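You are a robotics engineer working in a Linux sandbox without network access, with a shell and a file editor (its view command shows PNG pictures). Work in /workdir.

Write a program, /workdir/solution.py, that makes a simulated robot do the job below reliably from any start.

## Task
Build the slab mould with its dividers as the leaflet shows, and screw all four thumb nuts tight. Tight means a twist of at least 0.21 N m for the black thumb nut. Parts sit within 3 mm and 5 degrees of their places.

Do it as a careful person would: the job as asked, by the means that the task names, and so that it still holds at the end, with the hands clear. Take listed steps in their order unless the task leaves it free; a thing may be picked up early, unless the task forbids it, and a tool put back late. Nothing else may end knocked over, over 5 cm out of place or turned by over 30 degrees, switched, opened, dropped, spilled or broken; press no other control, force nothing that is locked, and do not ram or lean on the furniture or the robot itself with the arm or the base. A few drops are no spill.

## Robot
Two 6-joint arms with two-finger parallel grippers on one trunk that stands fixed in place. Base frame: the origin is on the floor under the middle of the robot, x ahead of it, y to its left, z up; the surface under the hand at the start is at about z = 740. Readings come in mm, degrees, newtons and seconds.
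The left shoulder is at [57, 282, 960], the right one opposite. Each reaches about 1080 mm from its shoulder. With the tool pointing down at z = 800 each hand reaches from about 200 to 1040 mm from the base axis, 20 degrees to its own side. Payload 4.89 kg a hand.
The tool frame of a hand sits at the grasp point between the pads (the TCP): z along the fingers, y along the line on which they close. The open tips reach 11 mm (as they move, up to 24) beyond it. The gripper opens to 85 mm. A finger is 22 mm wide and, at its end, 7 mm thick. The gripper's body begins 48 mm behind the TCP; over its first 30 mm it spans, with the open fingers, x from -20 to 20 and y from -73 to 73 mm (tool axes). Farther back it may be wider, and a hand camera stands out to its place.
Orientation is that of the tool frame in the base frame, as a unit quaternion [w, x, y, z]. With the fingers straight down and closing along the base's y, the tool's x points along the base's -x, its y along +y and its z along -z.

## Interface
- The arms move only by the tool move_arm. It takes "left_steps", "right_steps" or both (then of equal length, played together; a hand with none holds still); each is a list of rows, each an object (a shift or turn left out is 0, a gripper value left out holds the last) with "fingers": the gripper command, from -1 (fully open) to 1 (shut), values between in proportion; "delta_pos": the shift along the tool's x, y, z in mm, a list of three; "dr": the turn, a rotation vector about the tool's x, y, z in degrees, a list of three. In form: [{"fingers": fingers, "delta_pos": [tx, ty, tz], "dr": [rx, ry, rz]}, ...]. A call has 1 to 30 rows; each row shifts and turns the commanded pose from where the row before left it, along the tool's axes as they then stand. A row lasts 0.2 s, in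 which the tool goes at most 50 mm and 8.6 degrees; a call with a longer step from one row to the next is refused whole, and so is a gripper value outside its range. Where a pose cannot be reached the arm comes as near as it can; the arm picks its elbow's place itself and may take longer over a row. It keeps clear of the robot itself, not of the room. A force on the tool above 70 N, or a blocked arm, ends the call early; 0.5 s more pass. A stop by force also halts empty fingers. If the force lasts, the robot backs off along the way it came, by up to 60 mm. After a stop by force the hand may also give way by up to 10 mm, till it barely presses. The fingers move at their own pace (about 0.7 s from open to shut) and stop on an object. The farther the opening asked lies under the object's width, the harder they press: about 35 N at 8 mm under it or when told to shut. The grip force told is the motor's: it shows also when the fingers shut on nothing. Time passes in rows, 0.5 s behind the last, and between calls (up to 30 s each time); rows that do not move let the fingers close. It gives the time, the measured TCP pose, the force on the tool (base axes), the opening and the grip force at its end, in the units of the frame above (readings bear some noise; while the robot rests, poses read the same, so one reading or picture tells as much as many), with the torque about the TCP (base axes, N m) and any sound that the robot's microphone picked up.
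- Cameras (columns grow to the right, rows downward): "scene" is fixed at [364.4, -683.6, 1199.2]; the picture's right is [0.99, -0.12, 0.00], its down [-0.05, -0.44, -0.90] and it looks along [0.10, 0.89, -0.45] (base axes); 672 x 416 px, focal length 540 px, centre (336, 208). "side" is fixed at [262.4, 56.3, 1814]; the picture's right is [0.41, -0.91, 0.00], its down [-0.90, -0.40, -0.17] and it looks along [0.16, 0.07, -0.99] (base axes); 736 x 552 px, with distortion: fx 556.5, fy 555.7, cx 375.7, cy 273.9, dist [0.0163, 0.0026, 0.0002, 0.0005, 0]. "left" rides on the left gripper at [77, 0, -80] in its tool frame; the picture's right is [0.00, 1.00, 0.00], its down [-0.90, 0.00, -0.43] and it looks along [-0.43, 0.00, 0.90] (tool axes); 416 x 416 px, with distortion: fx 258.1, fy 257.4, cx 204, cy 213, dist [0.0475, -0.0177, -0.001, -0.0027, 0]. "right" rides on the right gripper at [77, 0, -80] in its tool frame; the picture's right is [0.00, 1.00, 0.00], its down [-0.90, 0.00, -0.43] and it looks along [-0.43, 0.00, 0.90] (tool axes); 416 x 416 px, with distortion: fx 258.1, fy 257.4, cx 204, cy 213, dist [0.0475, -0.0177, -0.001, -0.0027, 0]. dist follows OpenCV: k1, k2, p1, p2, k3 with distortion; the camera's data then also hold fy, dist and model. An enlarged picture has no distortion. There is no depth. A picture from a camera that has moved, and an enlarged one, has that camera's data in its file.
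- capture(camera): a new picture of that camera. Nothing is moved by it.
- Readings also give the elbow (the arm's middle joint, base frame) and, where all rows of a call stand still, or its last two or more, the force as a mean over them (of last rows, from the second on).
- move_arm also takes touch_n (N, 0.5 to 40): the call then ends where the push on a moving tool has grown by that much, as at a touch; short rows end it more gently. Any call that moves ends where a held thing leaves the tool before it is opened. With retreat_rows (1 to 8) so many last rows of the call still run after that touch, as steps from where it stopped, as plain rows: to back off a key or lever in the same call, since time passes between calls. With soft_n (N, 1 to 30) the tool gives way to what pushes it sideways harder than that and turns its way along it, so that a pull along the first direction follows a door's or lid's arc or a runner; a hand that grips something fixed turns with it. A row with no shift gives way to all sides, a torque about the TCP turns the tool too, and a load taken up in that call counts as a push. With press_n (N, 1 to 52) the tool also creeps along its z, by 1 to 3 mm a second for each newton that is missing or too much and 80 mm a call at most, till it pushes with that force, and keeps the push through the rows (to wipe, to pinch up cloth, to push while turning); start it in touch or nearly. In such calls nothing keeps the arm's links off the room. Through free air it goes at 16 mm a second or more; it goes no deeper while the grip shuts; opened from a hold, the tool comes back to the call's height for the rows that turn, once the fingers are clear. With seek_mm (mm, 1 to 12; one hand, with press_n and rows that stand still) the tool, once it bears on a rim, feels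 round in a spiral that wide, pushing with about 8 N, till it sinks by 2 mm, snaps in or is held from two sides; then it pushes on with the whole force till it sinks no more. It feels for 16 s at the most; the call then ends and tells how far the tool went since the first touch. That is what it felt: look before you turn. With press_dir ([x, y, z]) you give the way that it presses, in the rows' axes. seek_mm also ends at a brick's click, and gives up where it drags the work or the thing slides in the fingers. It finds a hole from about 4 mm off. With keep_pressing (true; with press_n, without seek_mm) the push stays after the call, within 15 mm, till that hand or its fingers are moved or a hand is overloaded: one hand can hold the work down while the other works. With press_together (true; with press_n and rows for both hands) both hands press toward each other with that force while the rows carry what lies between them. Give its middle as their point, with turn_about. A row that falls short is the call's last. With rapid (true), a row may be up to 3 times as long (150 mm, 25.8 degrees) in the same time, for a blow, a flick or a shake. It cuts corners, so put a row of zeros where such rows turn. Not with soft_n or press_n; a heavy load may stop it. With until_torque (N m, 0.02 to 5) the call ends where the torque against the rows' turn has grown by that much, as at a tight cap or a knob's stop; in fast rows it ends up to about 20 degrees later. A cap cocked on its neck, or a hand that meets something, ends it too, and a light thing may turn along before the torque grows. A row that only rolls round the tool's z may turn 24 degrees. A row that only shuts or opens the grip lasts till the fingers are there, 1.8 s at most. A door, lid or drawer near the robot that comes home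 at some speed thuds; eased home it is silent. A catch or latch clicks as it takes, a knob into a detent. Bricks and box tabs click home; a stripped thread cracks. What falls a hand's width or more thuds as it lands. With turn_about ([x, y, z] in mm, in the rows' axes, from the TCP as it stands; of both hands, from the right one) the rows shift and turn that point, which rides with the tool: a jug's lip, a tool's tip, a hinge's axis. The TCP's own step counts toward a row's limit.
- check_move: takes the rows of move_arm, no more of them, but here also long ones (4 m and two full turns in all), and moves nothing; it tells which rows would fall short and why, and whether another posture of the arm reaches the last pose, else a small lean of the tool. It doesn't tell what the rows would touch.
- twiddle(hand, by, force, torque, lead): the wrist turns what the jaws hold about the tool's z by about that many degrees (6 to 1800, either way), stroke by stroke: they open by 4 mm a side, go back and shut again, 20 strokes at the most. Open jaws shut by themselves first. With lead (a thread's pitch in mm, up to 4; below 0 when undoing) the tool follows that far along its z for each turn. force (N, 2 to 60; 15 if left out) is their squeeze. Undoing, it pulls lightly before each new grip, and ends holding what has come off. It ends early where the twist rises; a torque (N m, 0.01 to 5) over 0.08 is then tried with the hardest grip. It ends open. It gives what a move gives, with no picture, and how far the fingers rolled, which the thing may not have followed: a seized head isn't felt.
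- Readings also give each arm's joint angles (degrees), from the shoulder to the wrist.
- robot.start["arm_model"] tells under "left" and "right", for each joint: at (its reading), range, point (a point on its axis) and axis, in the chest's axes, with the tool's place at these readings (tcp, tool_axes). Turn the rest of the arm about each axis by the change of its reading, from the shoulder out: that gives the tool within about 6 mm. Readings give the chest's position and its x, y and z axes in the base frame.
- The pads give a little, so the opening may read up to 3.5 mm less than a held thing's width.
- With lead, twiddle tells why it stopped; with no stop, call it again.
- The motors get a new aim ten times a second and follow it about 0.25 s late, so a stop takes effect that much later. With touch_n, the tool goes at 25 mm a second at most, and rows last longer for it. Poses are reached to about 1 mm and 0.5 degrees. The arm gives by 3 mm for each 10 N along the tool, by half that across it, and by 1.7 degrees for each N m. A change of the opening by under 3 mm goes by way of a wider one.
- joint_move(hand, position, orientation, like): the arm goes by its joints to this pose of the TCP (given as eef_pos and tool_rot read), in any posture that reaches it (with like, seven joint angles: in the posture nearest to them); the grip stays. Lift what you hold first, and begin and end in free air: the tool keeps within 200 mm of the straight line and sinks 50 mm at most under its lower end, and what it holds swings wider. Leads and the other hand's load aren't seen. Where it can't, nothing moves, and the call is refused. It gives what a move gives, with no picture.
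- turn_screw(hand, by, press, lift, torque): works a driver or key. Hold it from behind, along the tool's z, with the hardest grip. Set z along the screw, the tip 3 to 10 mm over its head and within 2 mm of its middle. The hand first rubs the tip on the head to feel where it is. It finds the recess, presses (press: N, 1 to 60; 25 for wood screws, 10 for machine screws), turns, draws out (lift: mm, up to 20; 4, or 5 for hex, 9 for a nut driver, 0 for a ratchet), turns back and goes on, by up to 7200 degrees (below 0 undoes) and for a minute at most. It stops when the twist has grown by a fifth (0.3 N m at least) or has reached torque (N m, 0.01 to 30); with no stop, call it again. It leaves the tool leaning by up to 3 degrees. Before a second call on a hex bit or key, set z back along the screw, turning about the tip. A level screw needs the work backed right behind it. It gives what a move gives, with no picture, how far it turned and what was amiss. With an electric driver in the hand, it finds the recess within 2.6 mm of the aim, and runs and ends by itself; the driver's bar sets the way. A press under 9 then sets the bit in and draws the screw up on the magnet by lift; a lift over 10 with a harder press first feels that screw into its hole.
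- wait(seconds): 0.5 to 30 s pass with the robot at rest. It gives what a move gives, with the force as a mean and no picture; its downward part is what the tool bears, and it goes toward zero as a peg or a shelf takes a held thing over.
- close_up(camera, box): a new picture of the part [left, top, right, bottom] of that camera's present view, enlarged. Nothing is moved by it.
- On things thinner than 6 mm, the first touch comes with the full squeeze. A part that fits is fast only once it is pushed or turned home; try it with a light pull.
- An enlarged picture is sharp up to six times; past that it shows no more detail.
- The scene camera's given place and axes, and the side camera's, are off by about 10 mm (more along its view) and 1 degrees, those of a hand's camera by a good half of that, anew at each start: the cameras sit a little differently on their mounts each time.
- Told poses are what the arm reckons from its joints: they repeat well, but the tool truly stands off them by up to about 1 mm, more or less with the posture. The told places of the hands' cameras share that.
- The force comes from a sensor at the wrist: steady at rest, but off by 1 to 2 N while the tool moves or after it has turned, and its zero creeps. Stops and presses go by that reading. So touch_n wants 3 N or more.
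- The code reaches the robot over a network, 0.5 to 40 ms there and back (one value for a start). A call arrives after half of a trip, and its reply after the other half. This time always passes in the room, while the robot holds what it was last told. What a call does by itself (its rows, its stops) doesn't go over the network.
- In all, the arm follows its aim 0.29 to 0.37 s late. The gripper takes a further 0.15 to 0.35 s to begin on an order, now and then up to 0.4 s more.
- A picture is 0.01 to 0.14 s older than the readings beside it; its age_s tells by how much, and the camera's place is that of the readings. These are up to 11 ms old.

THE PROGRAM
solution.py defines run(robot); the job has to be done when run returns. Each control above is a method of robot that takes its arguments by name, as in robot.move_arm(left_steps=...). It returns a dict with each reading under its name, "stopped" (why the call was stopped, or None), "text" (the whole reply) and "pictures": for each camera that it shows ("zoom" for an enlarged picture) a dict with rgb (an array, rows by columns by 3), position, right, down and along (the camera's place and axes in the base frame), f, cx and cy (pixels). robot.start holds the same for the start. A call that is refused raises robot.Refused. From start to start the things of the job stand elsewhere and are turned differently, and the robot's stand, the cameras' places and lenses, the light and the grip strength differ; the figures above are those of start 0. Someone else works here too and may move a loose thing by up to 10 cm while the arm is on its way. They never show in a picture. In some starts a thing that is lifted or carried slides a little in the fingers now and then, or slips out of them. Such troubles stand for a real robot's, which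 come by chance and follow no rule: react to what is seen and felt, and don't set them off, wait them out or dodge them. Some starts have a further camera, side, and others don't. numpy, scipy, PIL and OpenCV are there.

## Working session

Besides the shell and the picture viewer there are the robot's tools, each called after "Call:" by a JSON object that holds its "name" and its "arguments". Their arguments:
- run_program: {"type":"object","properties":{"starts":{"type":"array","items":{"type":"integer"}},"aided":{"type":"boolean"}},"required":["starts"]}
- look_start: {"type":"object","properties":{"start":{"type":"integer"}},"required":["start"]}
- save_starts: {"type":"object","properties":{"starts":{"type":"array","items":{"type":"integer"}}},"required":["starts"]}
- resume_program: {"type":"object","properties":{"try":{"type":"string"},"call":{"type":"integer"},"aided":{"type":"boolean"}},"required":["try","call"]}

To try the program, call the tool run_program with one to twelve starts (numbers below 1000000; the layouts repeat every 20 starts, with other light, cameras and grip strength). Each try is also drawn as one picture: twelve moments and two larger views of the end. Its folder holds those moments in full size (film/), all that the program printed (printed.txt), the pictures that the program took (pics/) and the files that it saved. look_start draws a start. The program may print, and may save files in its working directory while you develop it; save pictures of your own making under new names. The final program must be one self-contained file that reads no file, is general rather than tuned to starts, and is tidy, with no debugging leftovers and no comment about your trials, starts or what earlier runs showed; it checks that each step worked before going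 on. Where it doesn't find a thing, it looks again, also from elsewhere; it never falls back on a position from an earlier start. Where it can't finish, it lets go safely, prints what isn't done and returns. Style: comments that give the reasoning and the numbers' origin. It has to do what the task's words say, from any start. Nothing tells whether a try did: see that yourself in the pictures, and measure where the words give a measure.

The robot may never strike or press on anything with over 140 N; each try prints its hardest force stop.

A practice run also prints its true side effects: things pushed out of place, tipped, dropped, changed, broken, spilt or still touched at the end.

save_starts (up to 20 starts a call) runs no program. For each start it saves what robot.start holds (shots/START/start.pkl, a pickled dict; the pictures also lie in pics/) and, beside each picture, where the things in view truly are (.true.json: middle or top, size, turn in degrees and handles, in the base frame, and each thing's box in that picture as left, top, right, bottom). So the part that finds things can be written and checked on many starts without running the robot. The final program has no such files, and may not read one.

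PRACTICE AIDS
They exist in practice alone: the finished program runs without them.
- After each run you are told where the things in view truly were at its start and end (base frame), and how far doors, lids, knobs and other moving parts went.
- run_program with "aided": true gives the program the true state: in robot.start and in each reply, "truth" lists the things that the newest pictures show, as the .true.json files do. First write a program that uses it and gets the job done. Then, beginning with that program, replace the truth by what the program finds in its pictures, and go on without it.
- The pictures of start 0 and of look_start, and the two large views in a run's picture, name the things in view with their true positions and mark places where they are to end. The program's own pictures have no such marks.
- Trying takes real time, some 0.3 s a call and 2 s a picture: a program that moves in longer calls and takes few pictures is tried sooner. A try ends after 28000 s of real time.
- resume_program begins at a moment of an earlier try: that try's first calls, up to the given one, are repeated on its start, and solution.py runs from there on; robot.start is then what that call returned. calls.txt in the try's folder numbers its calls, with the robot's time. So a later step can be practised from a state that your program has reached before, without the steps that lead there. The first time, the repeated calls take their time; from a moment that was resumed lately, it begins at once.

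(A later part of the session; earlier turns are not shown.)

```bash
cd /workdir && cat src/c_vision.py
```

```text
# ---------------------------------------------------------------------------- pictures

TABLE_COLOUR = np.array([80.0, 98.0, 114.0])    # the table's blue at an average exposure


class View:
    """An undistorted picture, with the camera's told pose and the error of its mount."""

    def __init__(self, picture, mount, gains):
        self.rgb = (picture["rgb"] * gains).astype(np.float32)
        axes = np.stack([picture["right"], picture["down"], picture["along"]], axis=1)
        self.told = np.eye(4)
        self.told[:3, :3] = Rotation.from_matrix(axes).as_matrix()
        self.told[:3, 3] = picture["position"]
        self.mount = mount
        self.focal = picture["f"]
        # The told centre counts from the picture's corner, arrays from the first pixel's middle.
        self.centre = np.array([picture["cx"], picture["cy"]]) - 0.5

    @property
    def camera(self):
        return self.told @ self.mount

    def slopes(self, points):
        """The points' directions from the camera, as right and down over along."""
        local = apply(inv(self.camera), points)
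        return local[..., :2] / np.maximum(local[..., 2:], 1e-3)

    def colours(self, points):
        """The colours seen at a two-dimensional array of points; NaN outside the picture."""
        pixels = (self.slopes(points) * self.focal + self.centre).astype(np.float32)
        return cv2.remap(self.rgb, pixels[..., 0], pixels[..., 1], cv2.INTER_LINEAR,
                         borderMode=cv2.BORDER_CONSTANT, borderValue=(np.nan,) * 3)


def white_balance(rgb, otherwise):
    """Factors that undo a picture's exposure and colour cast, going by the table's blue."""
    pixels = rgb.reshape(-1, 3).astype(float)
    red, green, blue = pixels.T
    table = (blue > 1.15 * red) & (blue > 1.05 * green) & (green > 1.05 * red) & (green > 35)
    return TABLE_COLOUR / np.median(pixels[table], axis=0) if table.mean() > 0.1 else otherwise


def ramp(value, low, high):
    return np.clip((value - low) / (high - low), 0, 1)


def likeness(rgb, what):
    """How much each colour is that of a kind's top face, of the liner or of the table.

    Hue picks the material. Brightness then sets a top face apart from the sides under it,
    which get about two thirds of its light.
    """
    red, green, blue = np.moveaxis(np.nan_to_num(rgb) + 1.0, -1, 0)
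    wood = ramp(red / blue, 1.2, 1.4)
    if what == "table":
        return ramp(blue / red, 1.15, 1.3) * ramp(blue / green, 1.0, 1.08) * ramp(green / red, 1.0, 1.1)
    if what == "liner":
        return ramp(red / green, 1.02, 1.1) * ramp(blue / green, 1.08, 1.18) * ramp(green, 50, 80)
    if what is LONG_WALL:
        return wood * ramp(green / red, 0.73, 0.79) * red / 210
    if what is SHORT_WALL:
        return wood * ramp(green / red, 0.82, 0.77) * red / 210
    if what is BATTEN:
        return ramp(red / blue, 1.1, 1.3) * ramp(green / red, 0.86, 0.8) * ramp(red, 215, 180) * ramp(red, 60, 110)
    if what is SHORT_DIVIDER:
        return ramp(green / red, 1.2, 1.4) * ramp(green / blue, 0.92, 0.98) * green / 200
    low, high = np.minimum(np.minimum(red, green), blue), np.maximum(np.maximum(red, green), blue)
    if what is LONG_DIVIDER or what == "white":
        return ramp(low / high, 0.75, 0.85) * low / 220
    return np.maximum(ramp(low / high, 0.76, 0.86) * ramp(high, 150, 120), ramp(high, 40, 28)) * (high > 1)


class Plan:
    """A map of one level plane, stitched from views; each spot from the view most overhead."""

    def __init__(self, views, z, low, high, cell):
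        self.z, self.low, self.cell = z, np.array(low, float), cell
        x, y = np.meshgrid(np.arange(low[0], high[0], cell), np.arange(low[1], high[1], cell))
        self.points = np.stack([x, y, np.full_like(x, z)], axis=-1)
        self.rgb = np.full(self.points.shape, np.nan, np.float32)
        nearest = np.full(x.shape, np.inf)
        for view in views:
            rgb = view.colours(self.points)
            right, down = np.moveaxis(view.slopes(self.points), -1, 0)
            # The open fingers fill the picture's lower corners, the palm its lower edge.
            clear = ((down < 0.08) | (np.abs(right) < 0.26)) & (down < 0.68)
            offset = np.linalg.norm(self.points[..., :2] - view.camera[:2, 3], axis=-1)
            better = clear & np.isfinite(rgb[..., 0]) & (offset < nearest)
            self.rgb[better], nearest[better] = rgb[better], offset[better]

    def likeness(self, what):
        return likeness(self.rgb, what).astype(np.float32)

    def _disc(self, width):
        return cv2.getStructuringElement(cv2.MORPH_ELLIPSE, (int(width / self.cell) | 1,) * 2)

    def _patches(self, what, solid):
        """A mask of the patches of a colour that are at least `solid` wide."""
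        return cv2.morphologyEx((self.likeness(what) > 0.6).astype(np.uint8), cv2.MORPH_OPEN, self._disc(solid))

    def _hull(self, patches, margin):
        mask = np.zeros_like(patches)
        if patches.any():
            cv2.fillConvexPoly(mask, cv2.convexHull(cv2.findNonZero(patches)), 1)
        return cv2.dilate(mask, self._disc(2 * margin)) > 0

    def table(self, margin):
        """A mask of the table's blue top with all that stands on it, and a margin round it."""
        return self._hull(self._patches("table", 10), margin)

    def leaflet(self):
        """A mask of the leaflet: the largest group of broad white patches over the table."""
        patches = self._patches("white", 20) * self.table(0)
        if patches.any():
            count, labels = cv2.connectedComponents(cv2.dilate(patches, self._disc(70)))
            patches *= labels == np.bincount(labels[patches > 0], minlength=count).argmax()
        return self._hull(patches, 8)

    def liner(self):
        """The liner's pose, from the rectangle round its purple; None if none has its size."""
        purple = (self.likeness("liner") > 0.5).astype(np.uint8)
        # Dividers and their shadows cut the liner into fields, up to 30 mm apart as seen.
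        for bridge in (4, 30):
            size = int(bridge / self.cell) | 1
            joined = cv2.morphologyEx(purple, cv2.MORPH_CLOSE, np.ones((size, size), np.uint8))
            for contour in cv2.findContours(joined, cv2.RETR_EXTERNAL, cv2.CHAIN_APPROX_SIMPLE)[0]:
                middle, sides, turn = cv2.minAreaRect(contour)
                if abs(max(sides) * self.cell - 214) < 18 and abs(min(sides) * self.cell - 156) < 15:
                    turn += 0 if sides[0] > sides[1] else 90
                    return pose(*(self.low + np.array(middle) * self.cell), self.z, turn % 180)
        return None

    def find(self, kind, allowed):
        """(score, pose) of the things of a kind that stand within a mask, the best first."""
        strength = self.likeness(kind) * allowed
        score, turn = self._discs(strength) if kind is NUT else self._bars(strength, kind)
        found = []
        while score.max() > 0.25 and len(found) < 6:
            best = np.unravel_index(score.argmax(), score.shape)
            place = pose(*self.points[best], turn[best])
            found.append((float(score[best]), place))
            local = np.abs(apply(inv(place), self.points))
            score[(local[..., 0] < kind.length * 0.8) & (local[..., 1] < kind.width / 2 + 18)] = 0
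        return found

    def _discs(self, strength):
        """Per spot: a nut-sized disc's likeness less that of the ring round it."""
        half = int(26 / self.cell)
        radius = np.hypot(*np.mgrid[-half:half + 1, -half:half + 1]) * self.cell
        disc, ring = radius < 13, (radius > 19) & (radius < 26)
        kernel = (disc / disc.sum() - 1.5 * ring / ring.sum()).astype(np.float32)
        return cv2.filter2D(strength, -1, kernel), np.zeros_like(strength)

    def _bars(self, strength, kind):
        """Per spot: the score and turn of the bar that fits best.

        A bar has its colour in all four quarters of its length, and less of it beyond both
        sides and both ends.
        """
        score, turns = np.zeros_like(strength), np.zeros_like(strength)
        rows, columns = np.nonzero(strength > 0.3)
        if len(rows) < 20:
            return score, turns
        middle, radius = cv2.minEnclosingCircle(np.c_[columns, rows].astype(np.float32))
        size = int(2 * radius + 40 / self.cell)
        length, width, band = kind.length / self.cell, kind.width / self.cell, 4 / self.cell

        def mean(image, long, wide, *offsets):
            blurred = cv2.blur(image, (int(long) | 1, int(wide) | 1))
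            return [np.roll(blurred, (round(dy), round(dx)), (0, 1)) for dx, dy in offsets]

        for turn in np.arange(0, 180, 1.0 if kind.width < 10 else 2.0):
            warp = cv2.getRotationMatrix2D(middle, turn, 1.0)
            warp[:, 2] += size / 2 - np.array(middle)
            image = cv2.warpAffine(strength, warp, (size, size))
            quarters = mean(image, 0.23 * length, 0.7 * width,
                            *[(share * length, 0) for share in (-0.36, -0.12, 0.12, 0.36)])
            inside = np.minimum.reduce(quarters)
            sides = mean(image, 0.9 * length, band, (0, width / 2 + band), (0, -width / 2 - band))
            ends = mean(image, band, 0.7 * width, (length / 2 + 1.5 * band, 0), (-length / 2 - 1.5 * band, 0))
            around = sides + ends
            fit = (inside - sum(around) / 4) * (np.maximum.reduce(around) < 0.9 * inside)
            fit = cv2.warpAffine(fit, warp, strength.shape[::-1], flags=cv2.INTER_LINEAR | cv2.WARP_INVERSE_MAP)
            turns[fit > score] = turn
            score = np.maximum(score, fit)
        return score, turns
```

```bash
cd /workdir && cat src/d_fit.py
```

```text
# ---------------------------------------------------------------------------- fitting outlines

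# Which of a pose's six numbers (shift x, y, z; turn about x, y, z) a fit may change.
SHIFT, LEVEL, LEVEL_AND_HEIGHT, IN_FINGERS = (0, 1), (0, 1, 5), (0, 1, 2, 5), (0, 1, 2, 4, 5)


class Edges:
    """What one view shows across an outline, `reach` to either side of each of its points.

    strength tells, per point and offset, how sharply the colour leaves that of the top face.
    That colour is known by `what` the thing is; with None, it is taken from just inside each point.
    """

    def __init__(self, view, frame, outline, what, reach):
        points = apply(frame, outline[:, :3])
        camera = view.camera[:3, 3]
        self.pixel = float(np.median(np.linalg.norm(points - camera, axis=1))) / view.focal
        step = max(self.pixel / 2, reach / 80)
        blur = max(1.2 * self.pixel, step)
        count = int((reach + 3 * blur) / step) + 1
        self.offsets = np.arange(-count, count + 1) * step
        normals = outline[:, 3:] @ frame[:3, :2].T
        lines = points[:, None] + self.offsets[:, None] * normals[:, None]
        sideways = np.cross(normals, frame[:3, 2])[:, None]
        rgb = np.mean([view.colours(lines + s * sideways) for s in (-0.3, 0, 0.3)], axis=0)
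        seen = np.isfinite(rgb[:, np.abs(self.offsets) < 4 * blur]).all(axis=(1, 2))
        self.outline, rgb = outline[seen], rgb[seen]
        self.rays = (points[seen] - camera) @ frame[:3, :3]
        self.strength = np.zeros(rgb.shape[:2], np.float32)
        if seen.any():
            if what is None:
                own = rgb[:, self.offsets < -reach].mean(axis=1, keepdims=True)
            else:
                like = likeness(rgb, what)
                own = np.median(np.nan_to_num(rgb[like >= 0.9 * np.percentile(like, 95)]), axis=0)
            # The difference saturates, so that the top's own edge beats stronger ones beyond it.
            away = 130 * np.tanh(np.linalg.norm(rgb - own, axis=-1) / 130)
            if reach < 2:       # the foot of a chamfer is the outermost edge instead
                beyond = rgb[:, self.offsets > reach].mean(axis=1, keepdims=True)
                chamfered = self.outline[:, 2] < 0
                away[chamfered] = -80 * np.tanh(np.linalg.norm(rgb - beyond, axis=-1) / 80)[chamfered]
            away = cv2.GaussianBlur(away, (6 * int(blur / step) + 3, 1), blur / step)
            self.strength = np.nan_to_num(np.gradient(away, axis=1)) * (2.5 * blur / step)     # a step's height
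            self.strength[:, np.abs(self.offsets) > reach] = 0

    def levers(self):
        """How far each edge point seems to move along its normal, per mm and degree of the part."""
        normals = self.outline[:, 3:]
        parallax = -np.sum(normals * self.rays[:, :2], axis=1) / self.rays[:, 2]
        shift = np.c_[normals, parallax]
        return np.c_[shift, np.radians(np.cross(self.outline[:, :3], shift))]

    def peaks(self):
        """Each point's strongest edge: its offset, and whether it stands out from the grain."""
        rows = np.arange(len(self.strength))
        best = 1 + self.strength[:, 1:-1].argmax(axis=1)
        before, peak, after = (self.strength[rows, best + k] for k in (-1, 0, 1))
        between = 0.5 * (after - before) / np.maximum(2 * peak - before - after, 1e-6)
        return self.offsets[best] + between * (self.offsets[1] - self.offsets[0]), peak > 12


def vote(edges, search, turns):
    """The level shift and turn, within `search` mm, that lays the outline on the most edges."""
    cell = search / 12
    span = max(np.abs(e.outline[:, :2]).max() for e in edges)
    grid = np.arange(-12, 13) * cell
    steps = np.array(list(itertools.product(grid, grid, np.degrees(grid[::2] / span) if turns else [0.0])))
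    votes = np.zeros(len(steps))
    for e in edges:
        step = e.offsets[1] - e.offsets[0]
        strength = cv2.dilate(np.maximum(e.strength, 0), np.ones((1, int(cell / step) | 1), np.uint8))
        strength += cv2.blur(strength, (int(2 * cell / step) | 1, 1))
        index = np.rint((steps @ e.levers()[:, LEVEL].T - e.offsets[0]) / step).astype(int)
        votes += strength[np.arange(len(strength)), np.clip(index, 0, len(e.offsets) - 1)].sum(axis=1)
    x, y, turn = steps[votes.argmax()]
    return pose(x, y, yaw=turn)


class Fit:
    """The pose at which an outline lies on the edges that the views show.

    With `search`, the guess may be off by that many mm. matches holds, per view, the outline's
    rows that found their edge and that edge's offsets. along and across are the shares that
    did so, of the points in view that fix the part's x and its y.
    """

    def __init__(self, views, frame, outline, what, free, search=0.0, reach=1.5):
        self.pose, self.matches, self.along, self.across = frame, [], 0.0, 0.0

        def measure(distance, colour=what):
            found = [(view, Edges(view, self.pose, outline, colour, distance)) for view in views]
            return [(view, e) for view, e in found if len(e.outline)]

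        if search:
            edges = [e for _, e in measure(1.3 * search)]
            if not edges:
                return
            self.pose = self.pose @ vote(edges, search, 5 in free)
        for distance, colour in ((reach, what), (reach, what), (max(0.9, reach / 2), None), (max(0.7, reach / 3), None)):
            found = measure(distance, colour)
            if not found:
                return
            levers = np.vstack([e.levers()[:, free] for _, e in found])
            # Bevels make a top face look a little narrower all round; that is fitted as well.
            levers = np.c_[levers, np.ones(len(levers))]
            offsets, clear = map(np.concatenate, zip(*[e.peaks() for _, e in found]))
            pixel = np.concatenate([np.full(len(e.outline), e.pixel) for _, e in found])
            slack = 0.15 + 0.3 * pixel      # rounded edges, and the picture's resolution
            step = np.zeros(len(free) + 1)
            firmness = np.diag([0.5] * len(free) + [1e6 if 2 in free else 30.0])
            for spread in (6, 4, 2, 1, 1, 1):
                weight = clear / slack ** 2 / (1 + ((offsets - levers @ step) / (spread * slack)) ** 2) ** 2
                normal = levers.T @ (levers * weight[:, None]) + firmness
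                step = np.linalg.solve(normal, levers.T @ (weight * offsets))
            full = np.zeros(6)
            full[list(free)] = step[:-1]
            self.growth = step[-1]  #DEV
            before, self.pose = self.pose, self.pose @ nudge(full)
        good = clear & (np.abs(offsets - levers @ step) < 2.5 * slack)
        rows = np.vstack([e.outline for _, e in found])
        lengthwise = np.abs(rows[:, 3]) > 0.7
        self.along = good[lengthwise].sum() / max(lengthwise.sum(), 6)
        self.across = good[~lengthwise].sum() / max(np.sum(~lengthwise), 6)
        spots = apply(before, rows[:, :3] + offsets[:, None] * np.c_[rows[:, 3:], np.zeros(len(rows))])
        owner = np.concatenate([np.full(len(e.outline), k) for k, (_, e) in enumerate(found)])
        self.matches = [(view, rows[good & (owner == k)], spots[good & (owner == k)])
                        for k, (view, _) in enumerate(found)]

    def sure(self, share=0.5):
        return min(self.along, self.across) >= share

    def __str__(self):  #DEV
        return f"{show(self.pose)} along {self.along:.2f} across {self.across:.2f} g {getattr(self, 'growth', 0):.2f}"  #DEV


def find_stud(view, frame, search):
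    """The middle of a stud's tip, within `search` mm of a pose; None if there is none.

    The tip is a mirror, of any grey. It is told by being a flat of one colour, 6 mm across,
    with other colours all round it: those of its chamfer.
    """
    cell, half = 0.1, int(10 * search) + 50
    y, x = np.mgrid[-half:half + 1, -half:half + 1] * cell
    rgb = np.nan_to_num(view.colours(apply(frame, np.stack([x, y, 0 * x], axis=-1))))
    rgb = cv2.GaussianBlur(rgb, (0, 0), 1.0)
    disc = (np.hypot(*np.mgrid[-28:29, -28:29]) * cell < 2.75).astype(np.float32)
    mean = cv2.filter2D(rgb, -1, disc / disc.sum())
    spread = np.sqrt(np.maximum(cv2.filter2D(rgb ** 2, -1, disc / disc.sum()) - mean ** 2, 0).sum(axis=-1))
    rim = [np.roll(rgb, (round(radius * math.sin(turn)), round(radius * math.cos(turn))), (0, 1))
           for turn in np.linspace(0, 2 * math.pi, 24, endpoint=False) for radius in (33, 45)]
    contrast = np.mean([np.tanh(np.linalg.norm(colour - mean, axis=-1) / 25) for colour in rim], axis=0)
    grey = mean.min(axis=-1) > 0.75 * mean.max(axis=-1)
    score = cv2.GaussianBlur(contrast - spread / 30, (0, 0), 1.0) * grey * (np.hypot(x, y) < search)
    best = np.unravel_index(score.argmax(), score.shape)
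    note(f"   stud score {score[best]:.2f} contrast {contrast[best]:.2f} spread {spread[best]:.1f}")  #DEV
    return apply(frame, [x[best], y[best], 0]) if score[best] > 0.35 else None


def near(outline, point, radius):
    return outline[np.linalg.norm(outline[:, :2] - point[:2], axis=1) < radius]


def solve_mount(sightings, mount, liner):
    """The camera mount's error and the liner's pose that best explain all sightings of it.

    A sighting is (told camera pose, outline rows, their directions in the camera's frame).
    """
    def misses(values):
        result = []
        for told, rows, rays in sightings:
            camera = inv(liner @ pose(*values[6:])) @ told @ nudge(values[:6])
            rays = rays @ camera[:3, :3].T
            hits = camera[:3, 3] - rays * (camera[2, 3] / rays[:, 2:])
            result.append(np.sum((hits[:, :2] - rows[:, :2]) * rows[:, 3:], axis=1))
        # The mount is off by some 6 mm and 0.6 degrees; this holds it while views are few.
        return np.concatenate(result + [0.1 * values[:6] / [6, 6, 6, 0.6, 0.6, 0.6]])

    first = np.r_[mount[:3, 3], Rotation.from_matrix(mount[:3, :3]).as_rotvec(degrees=True), np.zeros(4)]
    solution = least_squares(misses, first, loss="soft_l1", f_scale=0.4)
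    return nudge(solution.x[:6]), liner @ pose(*solution.x[6:]), float(np.median(np.abs(solution.fun)))
```

```bash
cd /workdir && cat src/e_hand.py
```

```text
# ---------------------------------------------------------------------------- the hands
# A hand's frame is its tool frame turned so that z points up from the fingers: it equals the
# base's axes when the fingers point down and the camera is on the robot's side.

TOOL_AXES = np.diag([-1.0, 1.0, -1.0])
CAMERA_ON_HAND = np.array([[0, 0.9028, 0.4301, -77], [1, 0, 0, 0], [0, 0.4301, -0.9028, 80], [0, 0, 0, 1]])
CAMERA_LEAN = 25.5          # pitching the hand by this much makes its camera look straight down
PICTURE_SIZE = 416
FULL_GAP = 85.0
TIP_REACH = 24.0            # of the fingertips beyond the TCP, at openings under 40 mm
WRIST_HEIGHT = 242.0        # of the wrist over the TCP, from the arm's model
WRIST_OFFSET = 127.0        # of the wrist from the arm's plane, from the arm's model


class Hand:
    def __init__(self, robot, side):
        self.robot, self.side = robot, side
        self.outward = 1 if side == "left" else -1
        self.axis = np.array(robot.start["chest position"]) + robot.start["arm_model"][side]["point"][0]
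        self.mount, self.gains = np.eye(4), np.ones(3)
        self.liner_height = None    # as this hand sees it, once its camera is calibrated
        self._read(robot.start)
        self.aim = self.pose        # the commanded pose, which the rows of a call start from

    def _read(self, reply):
        w, x, y, z = reply[self.side + "_tool_rot"]
        self.pose = np.eye(4)
        self.pose[:3, :3] = Rotation.from_quat([x, y, z, w]).as_matrix() @ TOOL_AXES
        self.pose[:3, 3] = reply[self.side + "_eef_pos"]
        self.gap = reply[self.side + "_finger_gap"]
        self.force = np.array(reply[self.side + "_force"])
        self.torque = np.array(reply[self.side + "_wrist_torque"])
        self.reply = reply

    @property
    def lens(self):
        """The camera's place in the hand's frame."""
        return (CAMERA_ON_HAND @ self.mount)[:3, 3]

    def stretch(self, goal):
        """The level distance from the arm's axis to its wrist; its links allow up to 900 mm."""
        return float(np.linalg.norm(apply(goal, [0, 0, WRIST_HEIGHT])[:2] - self.axis[:2]))

    def can_roll_to(self, goal):
        """Whether the last joint, with its range of 170 degrees either way, allows this yaw."""
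        dx, dy = goal[:2, 3] - self.axis[:2]
        heading = math.degrees(math.atan2(dy, dx))
        heading += self.outward * math.degrees(math.asin(min(1.0, WRIST_OFFSET / math.hypot(dx, dy))))
        return abs(yaw_of(goal)) < 125 and abs(yaw_of(goal) - heading) < 155

    def follow(self, path, still=2, gap=None, **options):
        """Moves through poses, a row each, and rests for `still` rows. False if it was stopped."""
        rows = []
        for here, there in zip([self.aim] + path, path):
            step = inv(here) @ there
            turn = Rotation.from_matrix(step[:3, :3]).as_rotvec(degrees=True)
            rows.append({"delta_pos": (TOOL_AXES @ step[:3, 3]).tolist(), "dr": (TOOL_AXES @ turn).tolist()})
        rows += [{"delta_pos": [0, 0, 0]} for _ in range(still)]
        if gap is not None:
            rows[0]["fingers"] = 1 - 2 * gap / FULL_GAP
        for first in range(0, len(rows), 30):
            self._read(self.robot.move_arm(**{self.side + "_steps": rows[first:first + 30]}, **options))
            if self.reply["stopped"]:
                note("stopped:", self.reply["stopped"])  #DEV
                self.aim = self.pose
                return False
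        self.aim = path[-1] if path else self.aim
        return True

    def line(self, start, goal, speed=45.0, eased=True):
        """Poses from start to goal, `speed` mm a row. Yaw goes through 0, never through 180."""
        first, last = np.r_[start[:3, 3], angles(start)], np.r_[goal[:3, 3], angles(goal)]
        rows = max(np.linalg.norm(last[:3] - first[:3]) / speed, np.abs(last[3:] - first[3:]).sum() / 8.0)
        steps = np.ones(max(1, math.ceil(rows)))
        if eased and rows > 0.4:
            steps = np.r_[0.3, 0.6, steps[1:], 0.6, 0.3]
        return [pose(*(first + share * (last - first))) for share in np.cumsum(steps) / steps.sum()]

    def go(self, *goals, speed=45.0, gap=None):
        """Moves through free air, by straight lines; raises Trouble if it does not get there."""
        path = []
        for goal in goals:
            path += self.line(path[-1] if path else self.aim, goal, speed)
        if not self.follow(path, gap=gap):
            raise Trouble(f"the {self.side} arm was stopped on its way: {self.reply['stopped']}")
        # Poses are reached to 1 mm and half a degree; more shows that the aim was lost track of.
        for retry in (True, False):
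            miss = inv(goals[-1]) @ self.pose
            if np.linalg.norm(miss[:3, 3]) < 1.8 and np.abs(angles(miss)).max() < 0.8:
                return
            note("missed by", show(miss))  #DEV
            self.aim = self.pose
            if retry and np.linalg.norm(miss[:3, 3]) < 12:
                self.follow(self.line(self.aim, goals[-1], speed))
            elif np.linalg.norm(miss[:3, 3]) > 4:
                raise Trouble(f"the {self.side} arm cannot reach {np.round(goals[-1][:3, 3])}")

    def travel(self, goal, over, gap=None):
        """Goes to a pose by a way that keeps the TCP at least as high as `over` while it moves level."""
        goals = [goal]
        if apart(self.aim, goal) > 8 or abs(yaw_of(self.aim) - yaw_of(goal)) > 8:
            goals = [at_height(self.aim, over)] if self.aim[2, 3] < over - 1 else []
            goals += [at_height(goal, over), goal] if goal[2, 3] < over - 1 else [goal]
        self.go(*goals, gap=gap)

    def align(self, goal, points, tolerance):
        """Goes to a pose so that points that ride with the hand are within tolerance, level.

        The arm aims in steps of 1 mm and half a degree, on a grid that lies differently after
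        each larger move. So the hand backs off and comes in again until the rest is small.
        """
        for attempt in range(9):
            miss = np.abs(apply(inv(goal) @ self.pose, points) - points)[:, :2].max()
            if miss < tolerance + 0.04 * attempt:
                note("  align", attempt, f"{miss:.2f}")  #DEV
                return
            # Part of each miss is taken as an error in the reckoned aim, the rest as the grid's.
            error = inv(self.aim) @ self.pose
            self.aim = self.aim @ pose(*(0.4 * np.r_[error[:3, 3], angles(error)]))
            self.follow([goal @ pose(1.5, 1.5, 4, yaw=2.0), goal])

    def feel_down(self, to_z, speed, touch=4.0):
        """Goes straight down, `speed` mm a row, till it touches. True if it did."""
        return not self.follow(self.line(self.aim, at_height(self.aim, to_z), speed, eased=False),
                               still=0, touch_n=touch)

    def tare(self):
        """Takes the force and torque in free air as zero.

        After a turn of the wrist the sensor reads up to 6 N off, until a call that feels for a
        touch; so such a call comes first.
        """
        self.follow([raised(self.aim, 0.2)], still=0, touch_n=20)
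        self.follow([], still=3)
        self.zero = self.force, self.torque

    def load(self):
        """The force and the torque on the tool since tare(), in the hand's axes."""
        axes = self.pose[:3, :3]
        return (self.force - self.zero[0]) @ axes, (self.torque - self.zero[1]) @ axes

    def open_to(self, gap):
        self._read(self.robot.move_arm(**{self.side + "_steps": [{"fingers": 1 - 2 * gap / FULL_GAP}]}))

    def _picture(self, box):
        return self.robot.close_up(camera=self.side, box=box)["pictures"]["zoom"]

    def look(self):
        """The whole picture. It is asked for as an enlargement, since these have no distortion."""
        picture = self._picture([0, 0, PICTURE_SIZE, PICTURE_SIZE])
        self.gains = white_balance(picture["rgb"], self.gains)
        return View(picture, self.mount, self.gains)

    def zoom(self, points, margin):
        """An enlarged picture of the points, with a margin in mm round them."""
        lens = self.robot.start["pictures"][self.side]
        local = apply(inv(self.pose @ CAMERA_ON_HAND @ self.mount), np.atleast_2d(points))
        depth = np.maximum(local[:, 2:], 20.0)
        slopes = local[:, :2] / depth
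        slopes *= 1 + lens["dist"][0] * np.sum(slopes ** 2, axis=1, keepdims=True)
        pixels, rim = slopes * lens["f"] + [lens["cx"], lens["cy"]], margin * lens["f"] / depth
        low = np.clip((pixels - rim).min(axis=0), 0, PICTURE_SIZE)
        high = np.clip((pixels + rim).max(axis=0), 0, PICTURE_SIZE)
        # Enlargements are sharp up to six times.
        size = math.ceil(min(max(np.max(high - low), PICTURE_SIZE / 6), PICTURE_SIZE))
        left, top = (int(c) for c in np.clip((low + high - size) / 2, 0, PICTURE_SIZE - size))
        return View(self._picture([left, top, left + size, top + size]), self.mount, self.gains)

    def over(self, point, height, yaw=0.0, pitch=0.0, ahead=0.0, aside=0.0):
        """The hand's pose with its camera `height` over a point, which lies `ahead` and `aside` of it."""
        goal = pose(*point, yaw) @ pose(-ahead, -aside, height, pitch=pitch)
        return goal @ pose(*-self.lens)
```

```bash
cd /workdir && head -c 29000 src/f_job.py
```

```text
# ---------------------------------------------------------------------------- the job

def show(frame):  #DEV
    return "[%.2f %.2f %.2f | %.2f %.2f %.2f]" % (*frame[:3, 3], *angles(frame))  #DEV


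def note(*words):  #DEV
    print(*words, flush=True)  #DEV


MAP_LOW, MAP_HIGH = (170.0, -680.0), (930.0, 840.0)     # the table as far as the arms reach
SEARCH = [(r * x, r * y, r * swing) for r in (0.8, 1.5) for x, y, swing in
          ((1, 0, 0), (-1, 0, 0), (0, 1, 0), (0, -1, 0), (0, 0, 1), (0, 0, -1), (1, 1, 0), (-1, -1, 0), (1, -1, 0), (-1, 1, 0))]
REACH = 870.0               # Hand.stretch up to which the arm still has room to move


class Seat:
    """A place on the mould: the part's pose there, in the mould's frame, and what guides it in.

    A guide is (pose of a part that is there already, its kind, a point in that part's frame):
    the middle of a groove or slot. A stud is (pose of its tip, None, its middle).
    """

    def __init__(self, name, kind, place, guides, entry):
        self.name, self.kind, self.place, self.guides = name, kind, place, guides
        self.entry = entry      # the height at which the part's foot meets the guides

    def poses(self):
        """A part without grooves fits either way round."""
        return [self.place] if self.kind.grooves else [self.place, self.place @ pose(yaw=180)]


def leaflet():
    """The seats, in one list for each step of the leaflet."""
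    def stud(x, y):
        return pose(x * STUD_X, y * STUD_Y, STUD_TOP), None, np.zeros(3)

    def guide(seat, point):
        local = apply(inv(seat.place), [*point, seat.place[2, 3]])
        return seat.place, seat.kind, local

    long_walls = [Seat(f"{name} long wall", LONG_WALL, pose(0, y * STUD_Y, WALL_TOP, 90 + 90 * y),
                       [stud(-1, y), stud(1, y)], STUD_TOP) for y, name in ((-1, "far"), (1, "near"))]
    short_walls = [Seat(f"{name} short wall", SHORT_WALL, pose(x * SHORT_WALL_X, 0, WALL_TOP, 90 * x),
                        [guide(wall, (x * SHORT_WALL_X, y * (STUD_Y - 7.5))) for wall, y in zip(long_walls, (-1, 1))],
                        WALL_TOP) for x, name in ((-1, "right"), (1, "left"))]
    long_dividers = [Seat(f"{name} long divider", LONG_DIVIDER, pose(0, y * LONG_DIVIDER_Y, DIVIDER_TOP),
                          [guide(wall, (x * (SHORT_WALL_X - 5.5), y * LONG_DIVIDER_Y))
                           for wall, x in zip(short_walls, (-1, 1))],
                          WALL_TOP) for y, name in ((-1, "far"), (1, "near"))]
    short_dividers = [Seat(f"short divider {k + 1}", SHORT_DIVIDER, pose(x, 0, DIVIDER_TOP, 90),
                           [guide(divider, (x, divider.place[1, 3])) for divider in long_dividers],
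                           DIVIDER_TOP) for k, x in enumerate(SHORT_DIVIDER_X)]
    batten_top = WALL_TOP + BATTEN.height
    battens = [Seat(f"{name} batten", BATTEN, pose(x * STUD_X, 0, batten_top, 90),
                    [stud(x, -1), stud(x, 1)], STUD_TOP) for x, name in ((-1, "right"), (1, "left"))]
    nuts = [Seat(f"{depth} {side} thumb nut", NUT, pose(x * STUD_X, y * STUD_Y, batten_top + NUT.height, 90),
                 [stud(x, y)], STUD_TOP)
            for x, side in ((-1, "right"), (1, "left")) for y, depth in ((-1, "far"), (1, "near"))]
    return [long_walls, short_walls, long_dividers, short_dividers, battens, nuts]


class Held:
    """A part in a hand, or about to be: its pose in the hand's frame."""

    def __init__(self, hand, kind, place):
        self.hand, self.kind, self.origin = hand, kind, place
        self.in_hand = inv(hand.pose) @ place
        # The camera sees the part from beside the fingers to a little behind itself. Of the
        # edges across the part, only those below the camera are taken.
        x = apply(self.in_hand, kind.outline[:, :3])[:, 0] - hand.lens[0]
        limit = np.where(np.abs(kind.outline[:, 4]) > 0.99, -hand.lens[0] - 16, 15)
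        self.outline = kind.outline if kind is NUT else kind.outline[(x > -15) & (x < limit)]
        self.far = kind.outline[(x > 15) & (x < 62) & (np.abs(kind.outline[:, 3]) > 0.99)]  #DEV

    def sight(self, search):
        """The fit of the part's outline in a new picture, and its pose in the hand by that."""
        view = self.hand.zoom(apply(self.hand.pose @ self.in_hand, self.outline[:, :3]), 8)
        hand = view.told @ inv(CAMERA_ON_HAND)      # a picture tells its pose with more digits
        fit = Fit([view], hand @ self.in_hand, self.outline, self.kind, SHIFT if self.kind is NUT else LEVEL, search)
        far = ""  #DEV
        if len(self.far):  #DEV
            far = "far %.2f" % (inv(fit.pose) @ Fit([view], fit.pose, self.far, self.kind, (0,), reach=2.5).pose)[0, 3]  #DEV
        note("  sight", show(inv(self.in_hand) @ inv(hand) @ fit.pose), f"{fit.along:.2f} {fit.across:.2f} g {getattr(fit, 'growth', 0):.2f}", far, "gap", self.hand.gap)  #DEV
        return fit, inv(hand) @ fit.pose

    def measure(self):
        fit, in_hand = self.sight(3)
        if fit.sure() and self.kind is not NUT:
            self.in_hand = in_hand
        return fit.sure()


class Job:
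    def __init__(self, robot):
        self.robot = robot
        self.left, self.right = Hand(robot, "left"), Hand(robot, "right")
        self.active = None
        self.mould = None
        self.overview = []
        self.guesses = {}
        self.steps = leaflet()
        self.done = []

    @property
    def table(self):
        return self.mould[2, 3] - LINER_OVER_TABLE

    @property
    def clear(self):
        """The height of the TCP at which open fingers pass over all parts, nuts on the studs too."""
        return self.table + 145

    # ------------------------------------------------------------------------ looking round

    def park(self, hand):
        # The left wrist stands out 200 mm, toward a wall some 780 mm left of the mould.
        y = min(520.0, (self.mould[1, 3] if self.mould is not None else 0.0) + 430) if hand is self.left else -520.0
        hand.travel(pose(420, y, 1040), over=max(hand.aim[2, 3], 950), gap=FULL_GAP)

    def use(self, hand):
        """Clears the other arm out of the way; calibrates this hand's camera at its first use."""
        if self.active is not hand:
            self.park(self.left if hand is self.right else self.right)
            self.active = hand
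        if hand.liner_height is None:
            self.calibrate(hand)
        self.mould = at_height(self.mould, hand.liner_height)
        return hand

    def look_down(self, hand, x, y):
        """A picture from 420 mm over the table; it covers some 320 by 600 mm."""
        hand.travel(hand.over((x, y, 740.0), 420, pitch=12), over=950, gap=FULL_GAP)
        return hand.look()

    def find_mould(self, hand):
        """Finds the liner from high up, looking where it was last and then all over the table."""
        spots = [(540, 90), (420, -60), (420, 300), (660, 300), (660, -60)]
        if self.mould is not None:
            spots.insert(0, (self.mould[0, 3] + 10, self.mould[1, 3]))
        z = 740.0 + LINER_OVER_TABLE if self.mould is None else self.mould[2, 3]
        for x, y in spots:
            x = min(x, hand.axis[0] + math.sqrt(max(740 ** 2 - (y - hand.axis[1]) ** 2, 300 ** 2)))
            view = self.look_down(hand, x, y)
            guess = Plan([view], z, MAP_LOW, MAP_HIGH, 2.0).liner()
            if guess is not None:
                fit = Fit([view], guess, LINER_OUTLINE, "liner", LEVEL, search=8, reach=5)
                note("mould", fit)  #DEV
                self.mould = fit.pose
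                return
        raise Trouble("the mould base is not to be seen")

    def calibrate(self, hand):
        """Finds how the hand's camera really sits, from views of the liner at many poses.

        Heights tell the camera's lean, shifts its turn, yaws its place beside the fingers and
        pitches its place along them. The poses change little by little, so each view is foreseen well enough.
        """
        self.find_mould(hand)
        turn = yaw_of(self.mould) - 90
        corners = [(x, y, 0) for x in (-107, 107) for y in (-78, 78)]
        sightings = []
        for yaw, pitch, height, aside in ((0, 0, 400, 0), (0, 0, 220, 0), (0, -20, 240, 0), (30, 10, 260, 0),
                                          (80, 0, 230, 0), (80, 0, 380, 0), (0, 14, 300, -120), (0, 14, 300, 120),
                                          (-80, 0, 380, 0), (-80, 0, 230, 0)):
            ahead = height * math.tan(math.radians(14 - 0.9 * pitch))
            goal = hand.over(self.mould[:3, 3], height, turn + yaw, pitch, ahead, aside)
            excess = max(0.0, hand.stretch(goal) - 820)     # a stretched arm looks from nearer itself
            goal[:2, 3] -= excess * (goal[:2, 3] - hand.axis[:2]) / np.linalg.norm(goal[:2, 3] - hand.axis[:2])
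            hand.travel(goal, over=self.clear)
            rough = Fit([hand.look()], self.mould, LINER_OUTLINE, "liner", LEVEL_AND_HEIGHT, search=12, reach=7)
            views = [hand.zoom(apply(rough.pose, corner), 30) for corner in corners]
            fit = Fit(views, rough.pose, LINER_OUTLINE, "liner", range(6), reach=3)
            for view, rows, spots in fit.matches:
                sightings.append((view.told, rows, apply(inv(view.camera), spots)))
            hand.mount, self.mould, miss = solve_mount(sightings, hand.mount, self.mould)
        note("calib", show(hand.mount), show(self.mould), f"{miss:.3f}")  #DEV
        if miss > 0.5:
            raise Trouble(f"the {hand.side} camera's views of the liner do not agree")
        hand.liner_height = self.mould[2, 3]

    def survey(self):
        """Pictures of the whole table, in two rows, each hand taking its own side."""
        self.overview, self.guesses = [], {}
        middle = self.mould[1, 3]
        for hand in sorted((self.left, self.right), key=lambda h: h is not self.active):
            self.use(hand)
            near_y, far_y = (middle + 150, middle + 400) if hand is self.left else (middle - 160, middle - 400)
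            for x, y in ((650, near_y), (400, near_y), (400, far_y), (650, far_y)):
                self.overview.append(self.look_down(hand, x, y))

    def open_table(self, plan, kind):
        """Where loose parts can be: on the table, not on the mould and not on the leaflet."""
        local = np.abs(apply(inv(self.mould), plan.points))
        off_mould = (local[..., 0] > 152) | (local[..., 1] > 110)
        # The table's rim is of the long walls' wood; other parts may lie over it.
        table = plan.table(0 if kind is LONG_WALL else 24)
        return table & off_mould

    def guesses_for(self, kind):
        if kind not in self.guesses:
            plan = Plan(self.overview, self.table + kind.rest, MAP_LOW, MAP_HIGH, 2.0)
            found = plan.find(kind, self.open_table(plan, kind) & ~plan.leaflet())
            note("guesses", kind.name, [(round(s, 2), show(p)) for s, p in found])  #DEV
            self.guesses[kind] = [place for _, place in found]
        return self.guesses[kind]

    def inspect(self, hand, kind, guess):
        """Looks straight down on a part. Its exact pose, or None if none stands thereabouts."""
        for _ in range(3):
            yaw = wrap(yaw_of(guess), 180) if kind is not NUT else 0.0
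            height = 290 if kind is LONG_WALL else 250
            pitch = 18 if kind is not NUT else 10
            guess = at_height(guess, self.table + kind.rest)
            goal = hand.over(guess[:3, 3], height, yaw, pitch)
            if hand.stretch(goal) > REACH - 30:
                goal = hand.over(guess[:3, 3], height, yaw, 0, ahead=0.35 * height)
            hand.travel(goal, over=self.clear, gap=FULL_GAP)
            plan = Plan([hand.look()], guess[2, 3], guess[:2, 3] - 260, guess[:2, 3] + 260, 1.5)
            found = plan.find(kind, self.open_table(plan, kind))
            found = [(score - apart(place, guess) / 150, place) for score, place in found if score > 0.35]
            if not found:
                return None
            place = max(found, key=lambda item: item[0])[1]
            note("inspect", kind.name, show(guess), "->", show(place))  #DEV
            if apart(place, guess) < 15 and (kind is NUT or abs(wrap(yaw_of(place) - yaw, 180)) < 8):
                break
            guess = place
        ends = [(x * kind.length / 2, 0, 0) for x in (-1, 0, 1)]
        views = [hand.zoom(apply(place, ends[k:k + 2]), kind.width / 2 + 8) for k in ((0, 1) if kind is not NUT else (0,))]
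        if kind is NUT:
            views = [hand.zoom(place[:3, 3], 25)]
        fits = [Fit(views, place @ pose(yaw=turn), kind.outline, kind, SHIFT if kind is NUT else LEVEL, search=5)
                for turn in ((0, 180) if kind.grooves else (0,))]
        note("  fits", *fits)  #DEV
        best = max(fits, key=lambda fit: fit.along + fit.across)
        return best.pose if best.sure() else None

    # ------------------------------------------------------------------------ picking up

    def grip_pose(self, hand, kind, place, turn):
        shift = 0 if kind is NUT else kind.landmark + hand.lens[0]
        return place @ pose(yaw=turn) @ pose(-shift, 0, TIP_REACH - kind.grip_depth)

    def choose_hand(self, guess, seats):
        """The hand that has to stretch least for a part and the nearest of its seats."""
        def stretch(hand):
            return max(hand.stretch(guess), min(hand.stretch(self.mould @ seat.place) for seat in seats))

        if self.active is not None and stretch(self.active) < 780:
            return self.active
        return min((self.left, self.right), key=stretch)

    def choose_grip(self, hand, kind, place, seats):
        """(turn of the hand on the part, seat, part's pose in it) with the least wrist roll; or None."""
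        options = []
        for turn in (0, 180):
            for order, seat in enumerate(seats):
                for target in seat.poses():
                    grips = [self.grip_pose(hand, kind, frame, turn) for frame in (place, self.mould @ target)]
                    if all(hand.can_roll_to(grip) and hand.stretch(grip) < REACH for grip in grips):
                        cost = sum(abs(yaw_of(grip)) for grip in grips) + 200 * order
                        options.append((cost, turn, seat, target))
        return min(options, key=lambda option: option[0])[1:] if options else None

    def pick(self, hand, kind, place, turn):
        """Grips a part. None if it was not there any more or was missed."""
        hover, gap = kind.grip_depth + 12, kind.width + 13
        above = raised(self.grip_pose(hand, kind, place, turn), hover)
        # Someone may have moved the part meanwhile, so it is looked at once more, from straight above.
        hand.travel(above @ pose(-hand.lens[0] if kind is NUT else 0), over=self.clear, gap=gap)
        fit, _ = Held(hand, kind, place).sight(5)
        if not fit.sure():
            return None
        grip = self.grip_pose(hand, kind, fit.pose, turn)
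        hand.go(raised(grip, hover))
        hand.align(raised(grip, hover), np.array([[-30, 0, -TIP_REACH], [30, 0, -TIP_REACH]]), 0.5)
        if hand.feel_down(grip[2, 3], 5, touch=6):
            hand.go(raised(grip, hover))
            return None
        hand.open_to(0)
        held = Held(hand, kind, fit.pose)
        held.in_hand[1, 3] = 0      # the fingers centre it
        if not (kind.width - 4 < hand.gap < kind.width + 2 and held.measure()):
            hand.open_to(gap)
            hand.go(raised(grip, hover))
            return None
        note("  in hand", show(held.in_hand))  #DEV
        return held

    def carry_height(self, held):
        """The TCP's height at which the part's foot passes 30 mm over the nuts on the studs."""
        return self.table + 130 + held.kind.height - held.in_hand[2, 3]

    def lift(self, held):
        hand = held.hand
        hand.follow(hand.line(hand.aim, raised(hand.aim, 24), 6, eased=False), still=0)
        hand.go(at_height(hand.aim, self.carry_height(held)), speed=30)
        held.measure()

    # ------------------------------------------------------------------------ fitting in

    def measure_seat(self, held, seat, target):
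        """Where the part has to go, from its guides as the holding hand's camera sees them."""
        hand = held.hand
        level = self.mould @ target @ inv(held.in_hand)
        yaw = yaw_of(level)
        heading = pose(*level[:3, 3], yaw)
        # The held part hides a strip below the camera, so the hand stands off toward the middle.
        side = 1 if apply(inv(heading), self.mould[:3, 3])[1] < 0 else -1
        aside = 0 if held.kind is NUT else side * (22 + 1.3 * held.kind.width)
        expected, seen = [], []
        for frame, kind, point in seat.guides:
            frame = self.mould @ frame
            spot = apply(frame, point)
            height = self.carry_height(held) + 85 - spot[2]
            ahead = 0 if held.kind is NUT else np.clip(apply(inv(heading), spot)[0] + 77, 10, 0.25 * height)
            hand.travel(hand.over(spot, height, yaw, 0, ahead, aside), over=self.carry_height(held))
            view = hand.zoom(spot, 26)
            if kind is None:
                found = find_stud(view, frame, 6)
            else:
                fit = Fit([view], frame, near(kind.outline, point, 22), kind, SHIFT, search=5)
                note("  guide", fit)  #DEV
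                found = apply(fit.pose, point) if fit.sure(0.4) else None
            if found is None:
                return None
            note("  guide off", np.round((found - spot) @ heading[:3, :3], 2))  #DEV
            expected.append(spot)
            seen.append(found)
        expected, seen = np.array(expected), np.array(seen)
        turn = 0.0
        if np.linalg.norm(expected[-1] - expected[0]) > 100:
            (ex, ey, _), (sx, sy, _) = expected[1] - expected[0], seen[1] - seen[0]
            turn = wrap(math.degrees(math.atan2(sy, sx) - math.atan2(ey, ex)))
            note("  span", round(math.hypot(sx, sy) - math.hypot(ex, ey), 2), "turn", round(turn, 2))  #DEV
        self.mould = pose(*seen.mean(axis=0), turn) @ pose(*-expected.mean(axis=0)) @ self.mould
        return self.mould @ target

    def insert(self, held, seat, place):
        """Lowers the part into its seat by feel. True if it went all the way."""
        hand, kind = held.hand, held.kind
        goal = place @ inv(held.in_hand)
        entry = seat.entry - (seat.place[2, 3] - kind.height)       # from first touch to seated
        hand.travel(raised(goal, entry + 5), over=self.carry_height(held))
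        hand.tare()
        feet = apply(held.in_hand, [(x * kind.length / 2, 0, -kind.height) for x in (-1, 1)])
        hand.align(raised(goal, entry + 5), feet, 0.35)
        hand.tare()
        centre, height, block, shifts = goal, entry, math.inf, None
        aim = centre
        for _ in range(60):
            # Step by step over the guides' mouths and the studs' shoulders, then in one go.
            if height > entry - 16:
                height = max(height - 2.5, -3)
                hand.follow([at_height(aim, goal[2, 3] + height)], still=3)
            else:
                if not hand.feel_down(goal[2, 3] + 2, 3.0, 6):
                    hand.feel_down(goal[2, 3] - 4, 1.0, 5)
                hand.follow([], still=3)
            height = hand.pose[2, 3] - goal[2, 3]
            force, torque = hand.load()
            note("  down", show(inv(goal) @ hand.pose), np.round(force, 1), np.round(torque, 2))  #DEV
            if height < 1.5:
                return True
            blocked = force[2] > 2.0 or abs(torque[1]) > 0.25 or hand.reply["stopped"] or height <= entry - 16 and 0
            if np.linalg.norm(force[:2]) > 1.2 or abs(torque[2]) > 0.12:
                # It rubs or rides on a chamfer: give way by what the arm's springiness has stored.
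                give = np.clip(0.3 * force[:2], -0.9, 0.9)
                aim = centre = aim @ pose(*give, 0, np.clip(1.7 * torque[2], -0.4, 0.4))
                height += 2.5 * blocked
            elif blocked:
                if height < block - 3:
                    block, centre = height, aim
                    shifts = ((x, y, math.degrees(2 * swing / kind.length)) for x, y, swing in SEARCH)
                x, y, turn = next(shifts, (None,) * 3)
                if x is None:
                    return False
                note("  shift", x, y, round(turn, 2))  #DEV
                aim = centre @ held.in_hand @ pose(x, y, 0, turn) @ inv(held.in_hand)
                height += 3
                hand.follow([at_height(hand.aim, goal[2, 3] + height), at_height(aim, goal[2, 3] + height)])
                height -= 2.5
        return False

    def screw(self, held, seat, place):
        hand = held.hand
        goal = place @ inv(held.in_hand)
        travel = seat.entry - (seat.place[2, 3] - NUT.height)
        start = raised(goal, travel + 4)
        hand.travel(start, over=self.carry_height(held))
        hand.align(start, apply(held.in_hand, [(0, 0, -NUT.height)]), 0.3)
        hand.tare()
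        touched = hand.feel_down(goal[2, 3] - 2, 1.0, 4)
        note("  nut down", touched, show(inv(goal) @ hand.pose), *hand.load())  #DEV
        held.sight(3)
        for _ in range(4):
            hand._read(self.robot.twiddle(hand=hand.side, by=1800, force=15, torque=0.3, lead=1.25))
            note("  twiddled", show(inv(goal) @ hand.pose))  #DEV
            if hand.reply["stopped"]:
                break
        hand.aim = hand.pose
        hand.open_to(45)
        hand.go(raised(hand.aim, 30))

    def release(self, held):
        hand = held.hand
        hand.open_to(held.kind.width + 10)
        hand.go(raised(hand.aim, held.kind.grip_depth + 10), speed=15)

    def check(self, hand, seat, target):
        kind, place = seat.kind, self.mould @ target
        hand.travel(hand.over(place[:3, 3], 260, yaw_of(hand.aim), 10, ahead=20), over=self.clear, gap=FULL_GAP)
        ends = [(x * kind.length / 2, 0, 0) for x in (-1, 0, 1)]
        views = [hand.zoom(apply(place, ends[k:k + 2]), kind.width / 2 + 8) for k in (0, 1)]
        fit = Fit(views, place, kind.outline, kind, LEVEL, search=4)
        note("  placed", show(inv(place) @ fit.pose), f"{fit.along:.2f} {fit.across:.2f}")  #DEV

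    def set_down(self, held, place):
        """Stands the held part on a flat place and lets go; gives its pose there."""
        hand = held.hand
        goal = place @ inv(held.in_hand)
        hand.travel(raised(goal, 8), over=self.carry_height(held))
        hand.feel_down(goal[2, 3] - 4, 1.5)
        place = at_height(hand.pose @ held.in_hand, place[2, 3])
        self.release(held)
        return pose(*place[:3, 3], yaw_of(place))

    def place_one(self, seats):
        kind = seats[0].kind
        guess = self.guesses_for(kind).pop(0)
        hand = self.use(self.choose_hand(guess, seats))
        place = self.inspect(hand, kind, guess)
        if place is None:
            raise Trouble("not there")
        if kind is NUT:
            place = pose(*place[:3, 3], wrap(yaw_of(self.mould @ seats[0].place), 180))
        if self.choose_grip(hand, kind, place, seats) is None:
            note("== flip")  #DEV
            stand = Seat("the liner", kind, pose(0, 0, kind.height), [], 0)
            turn, _, target = self.choose_grip(hand, kind, place, [stand, Seat("", kind, pose(0, 0, kind.height, 180), [], 0)])
            held = self.pick(hand, kind, place, turn)
            self.lift(held)
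            place = self.set_down(held, self.mould @ target)
        turn, seat, target = self.choose_grip(hand, kind, place, seats)
        note("==", seat.name, hand.side, "t", hand.reply["time"])  #DEV
        held = self.pick(hand, kind, place, turn)
        if held is None:
            raise Trouble("missed")
        self.lift(held)
        place = self.measure_seat(held, seat, target)
        if place is None:
            raise Trouble("no guides")
        held.sight(3)
        if kind is NUT:
            self.screw(held, seat, place)
        else:
            if not self.insert(held, seat, place):
                raise Trouble("not in")
            self.release(held)
            self.check(hand, seat, target)
        self.done.append(seat.name)

    def work(self):
        if not self.overview:
            self.use(self.left)
            self.survey()
        for step in self.steps:
            while seats := [seat for seat in step if seat.name not in self.done]:
                self.place_one(seats)


def run(robot):
    try:
        Job(robot).work()
    except Trouble as trouble:
        print("Not done:", trouble)
```

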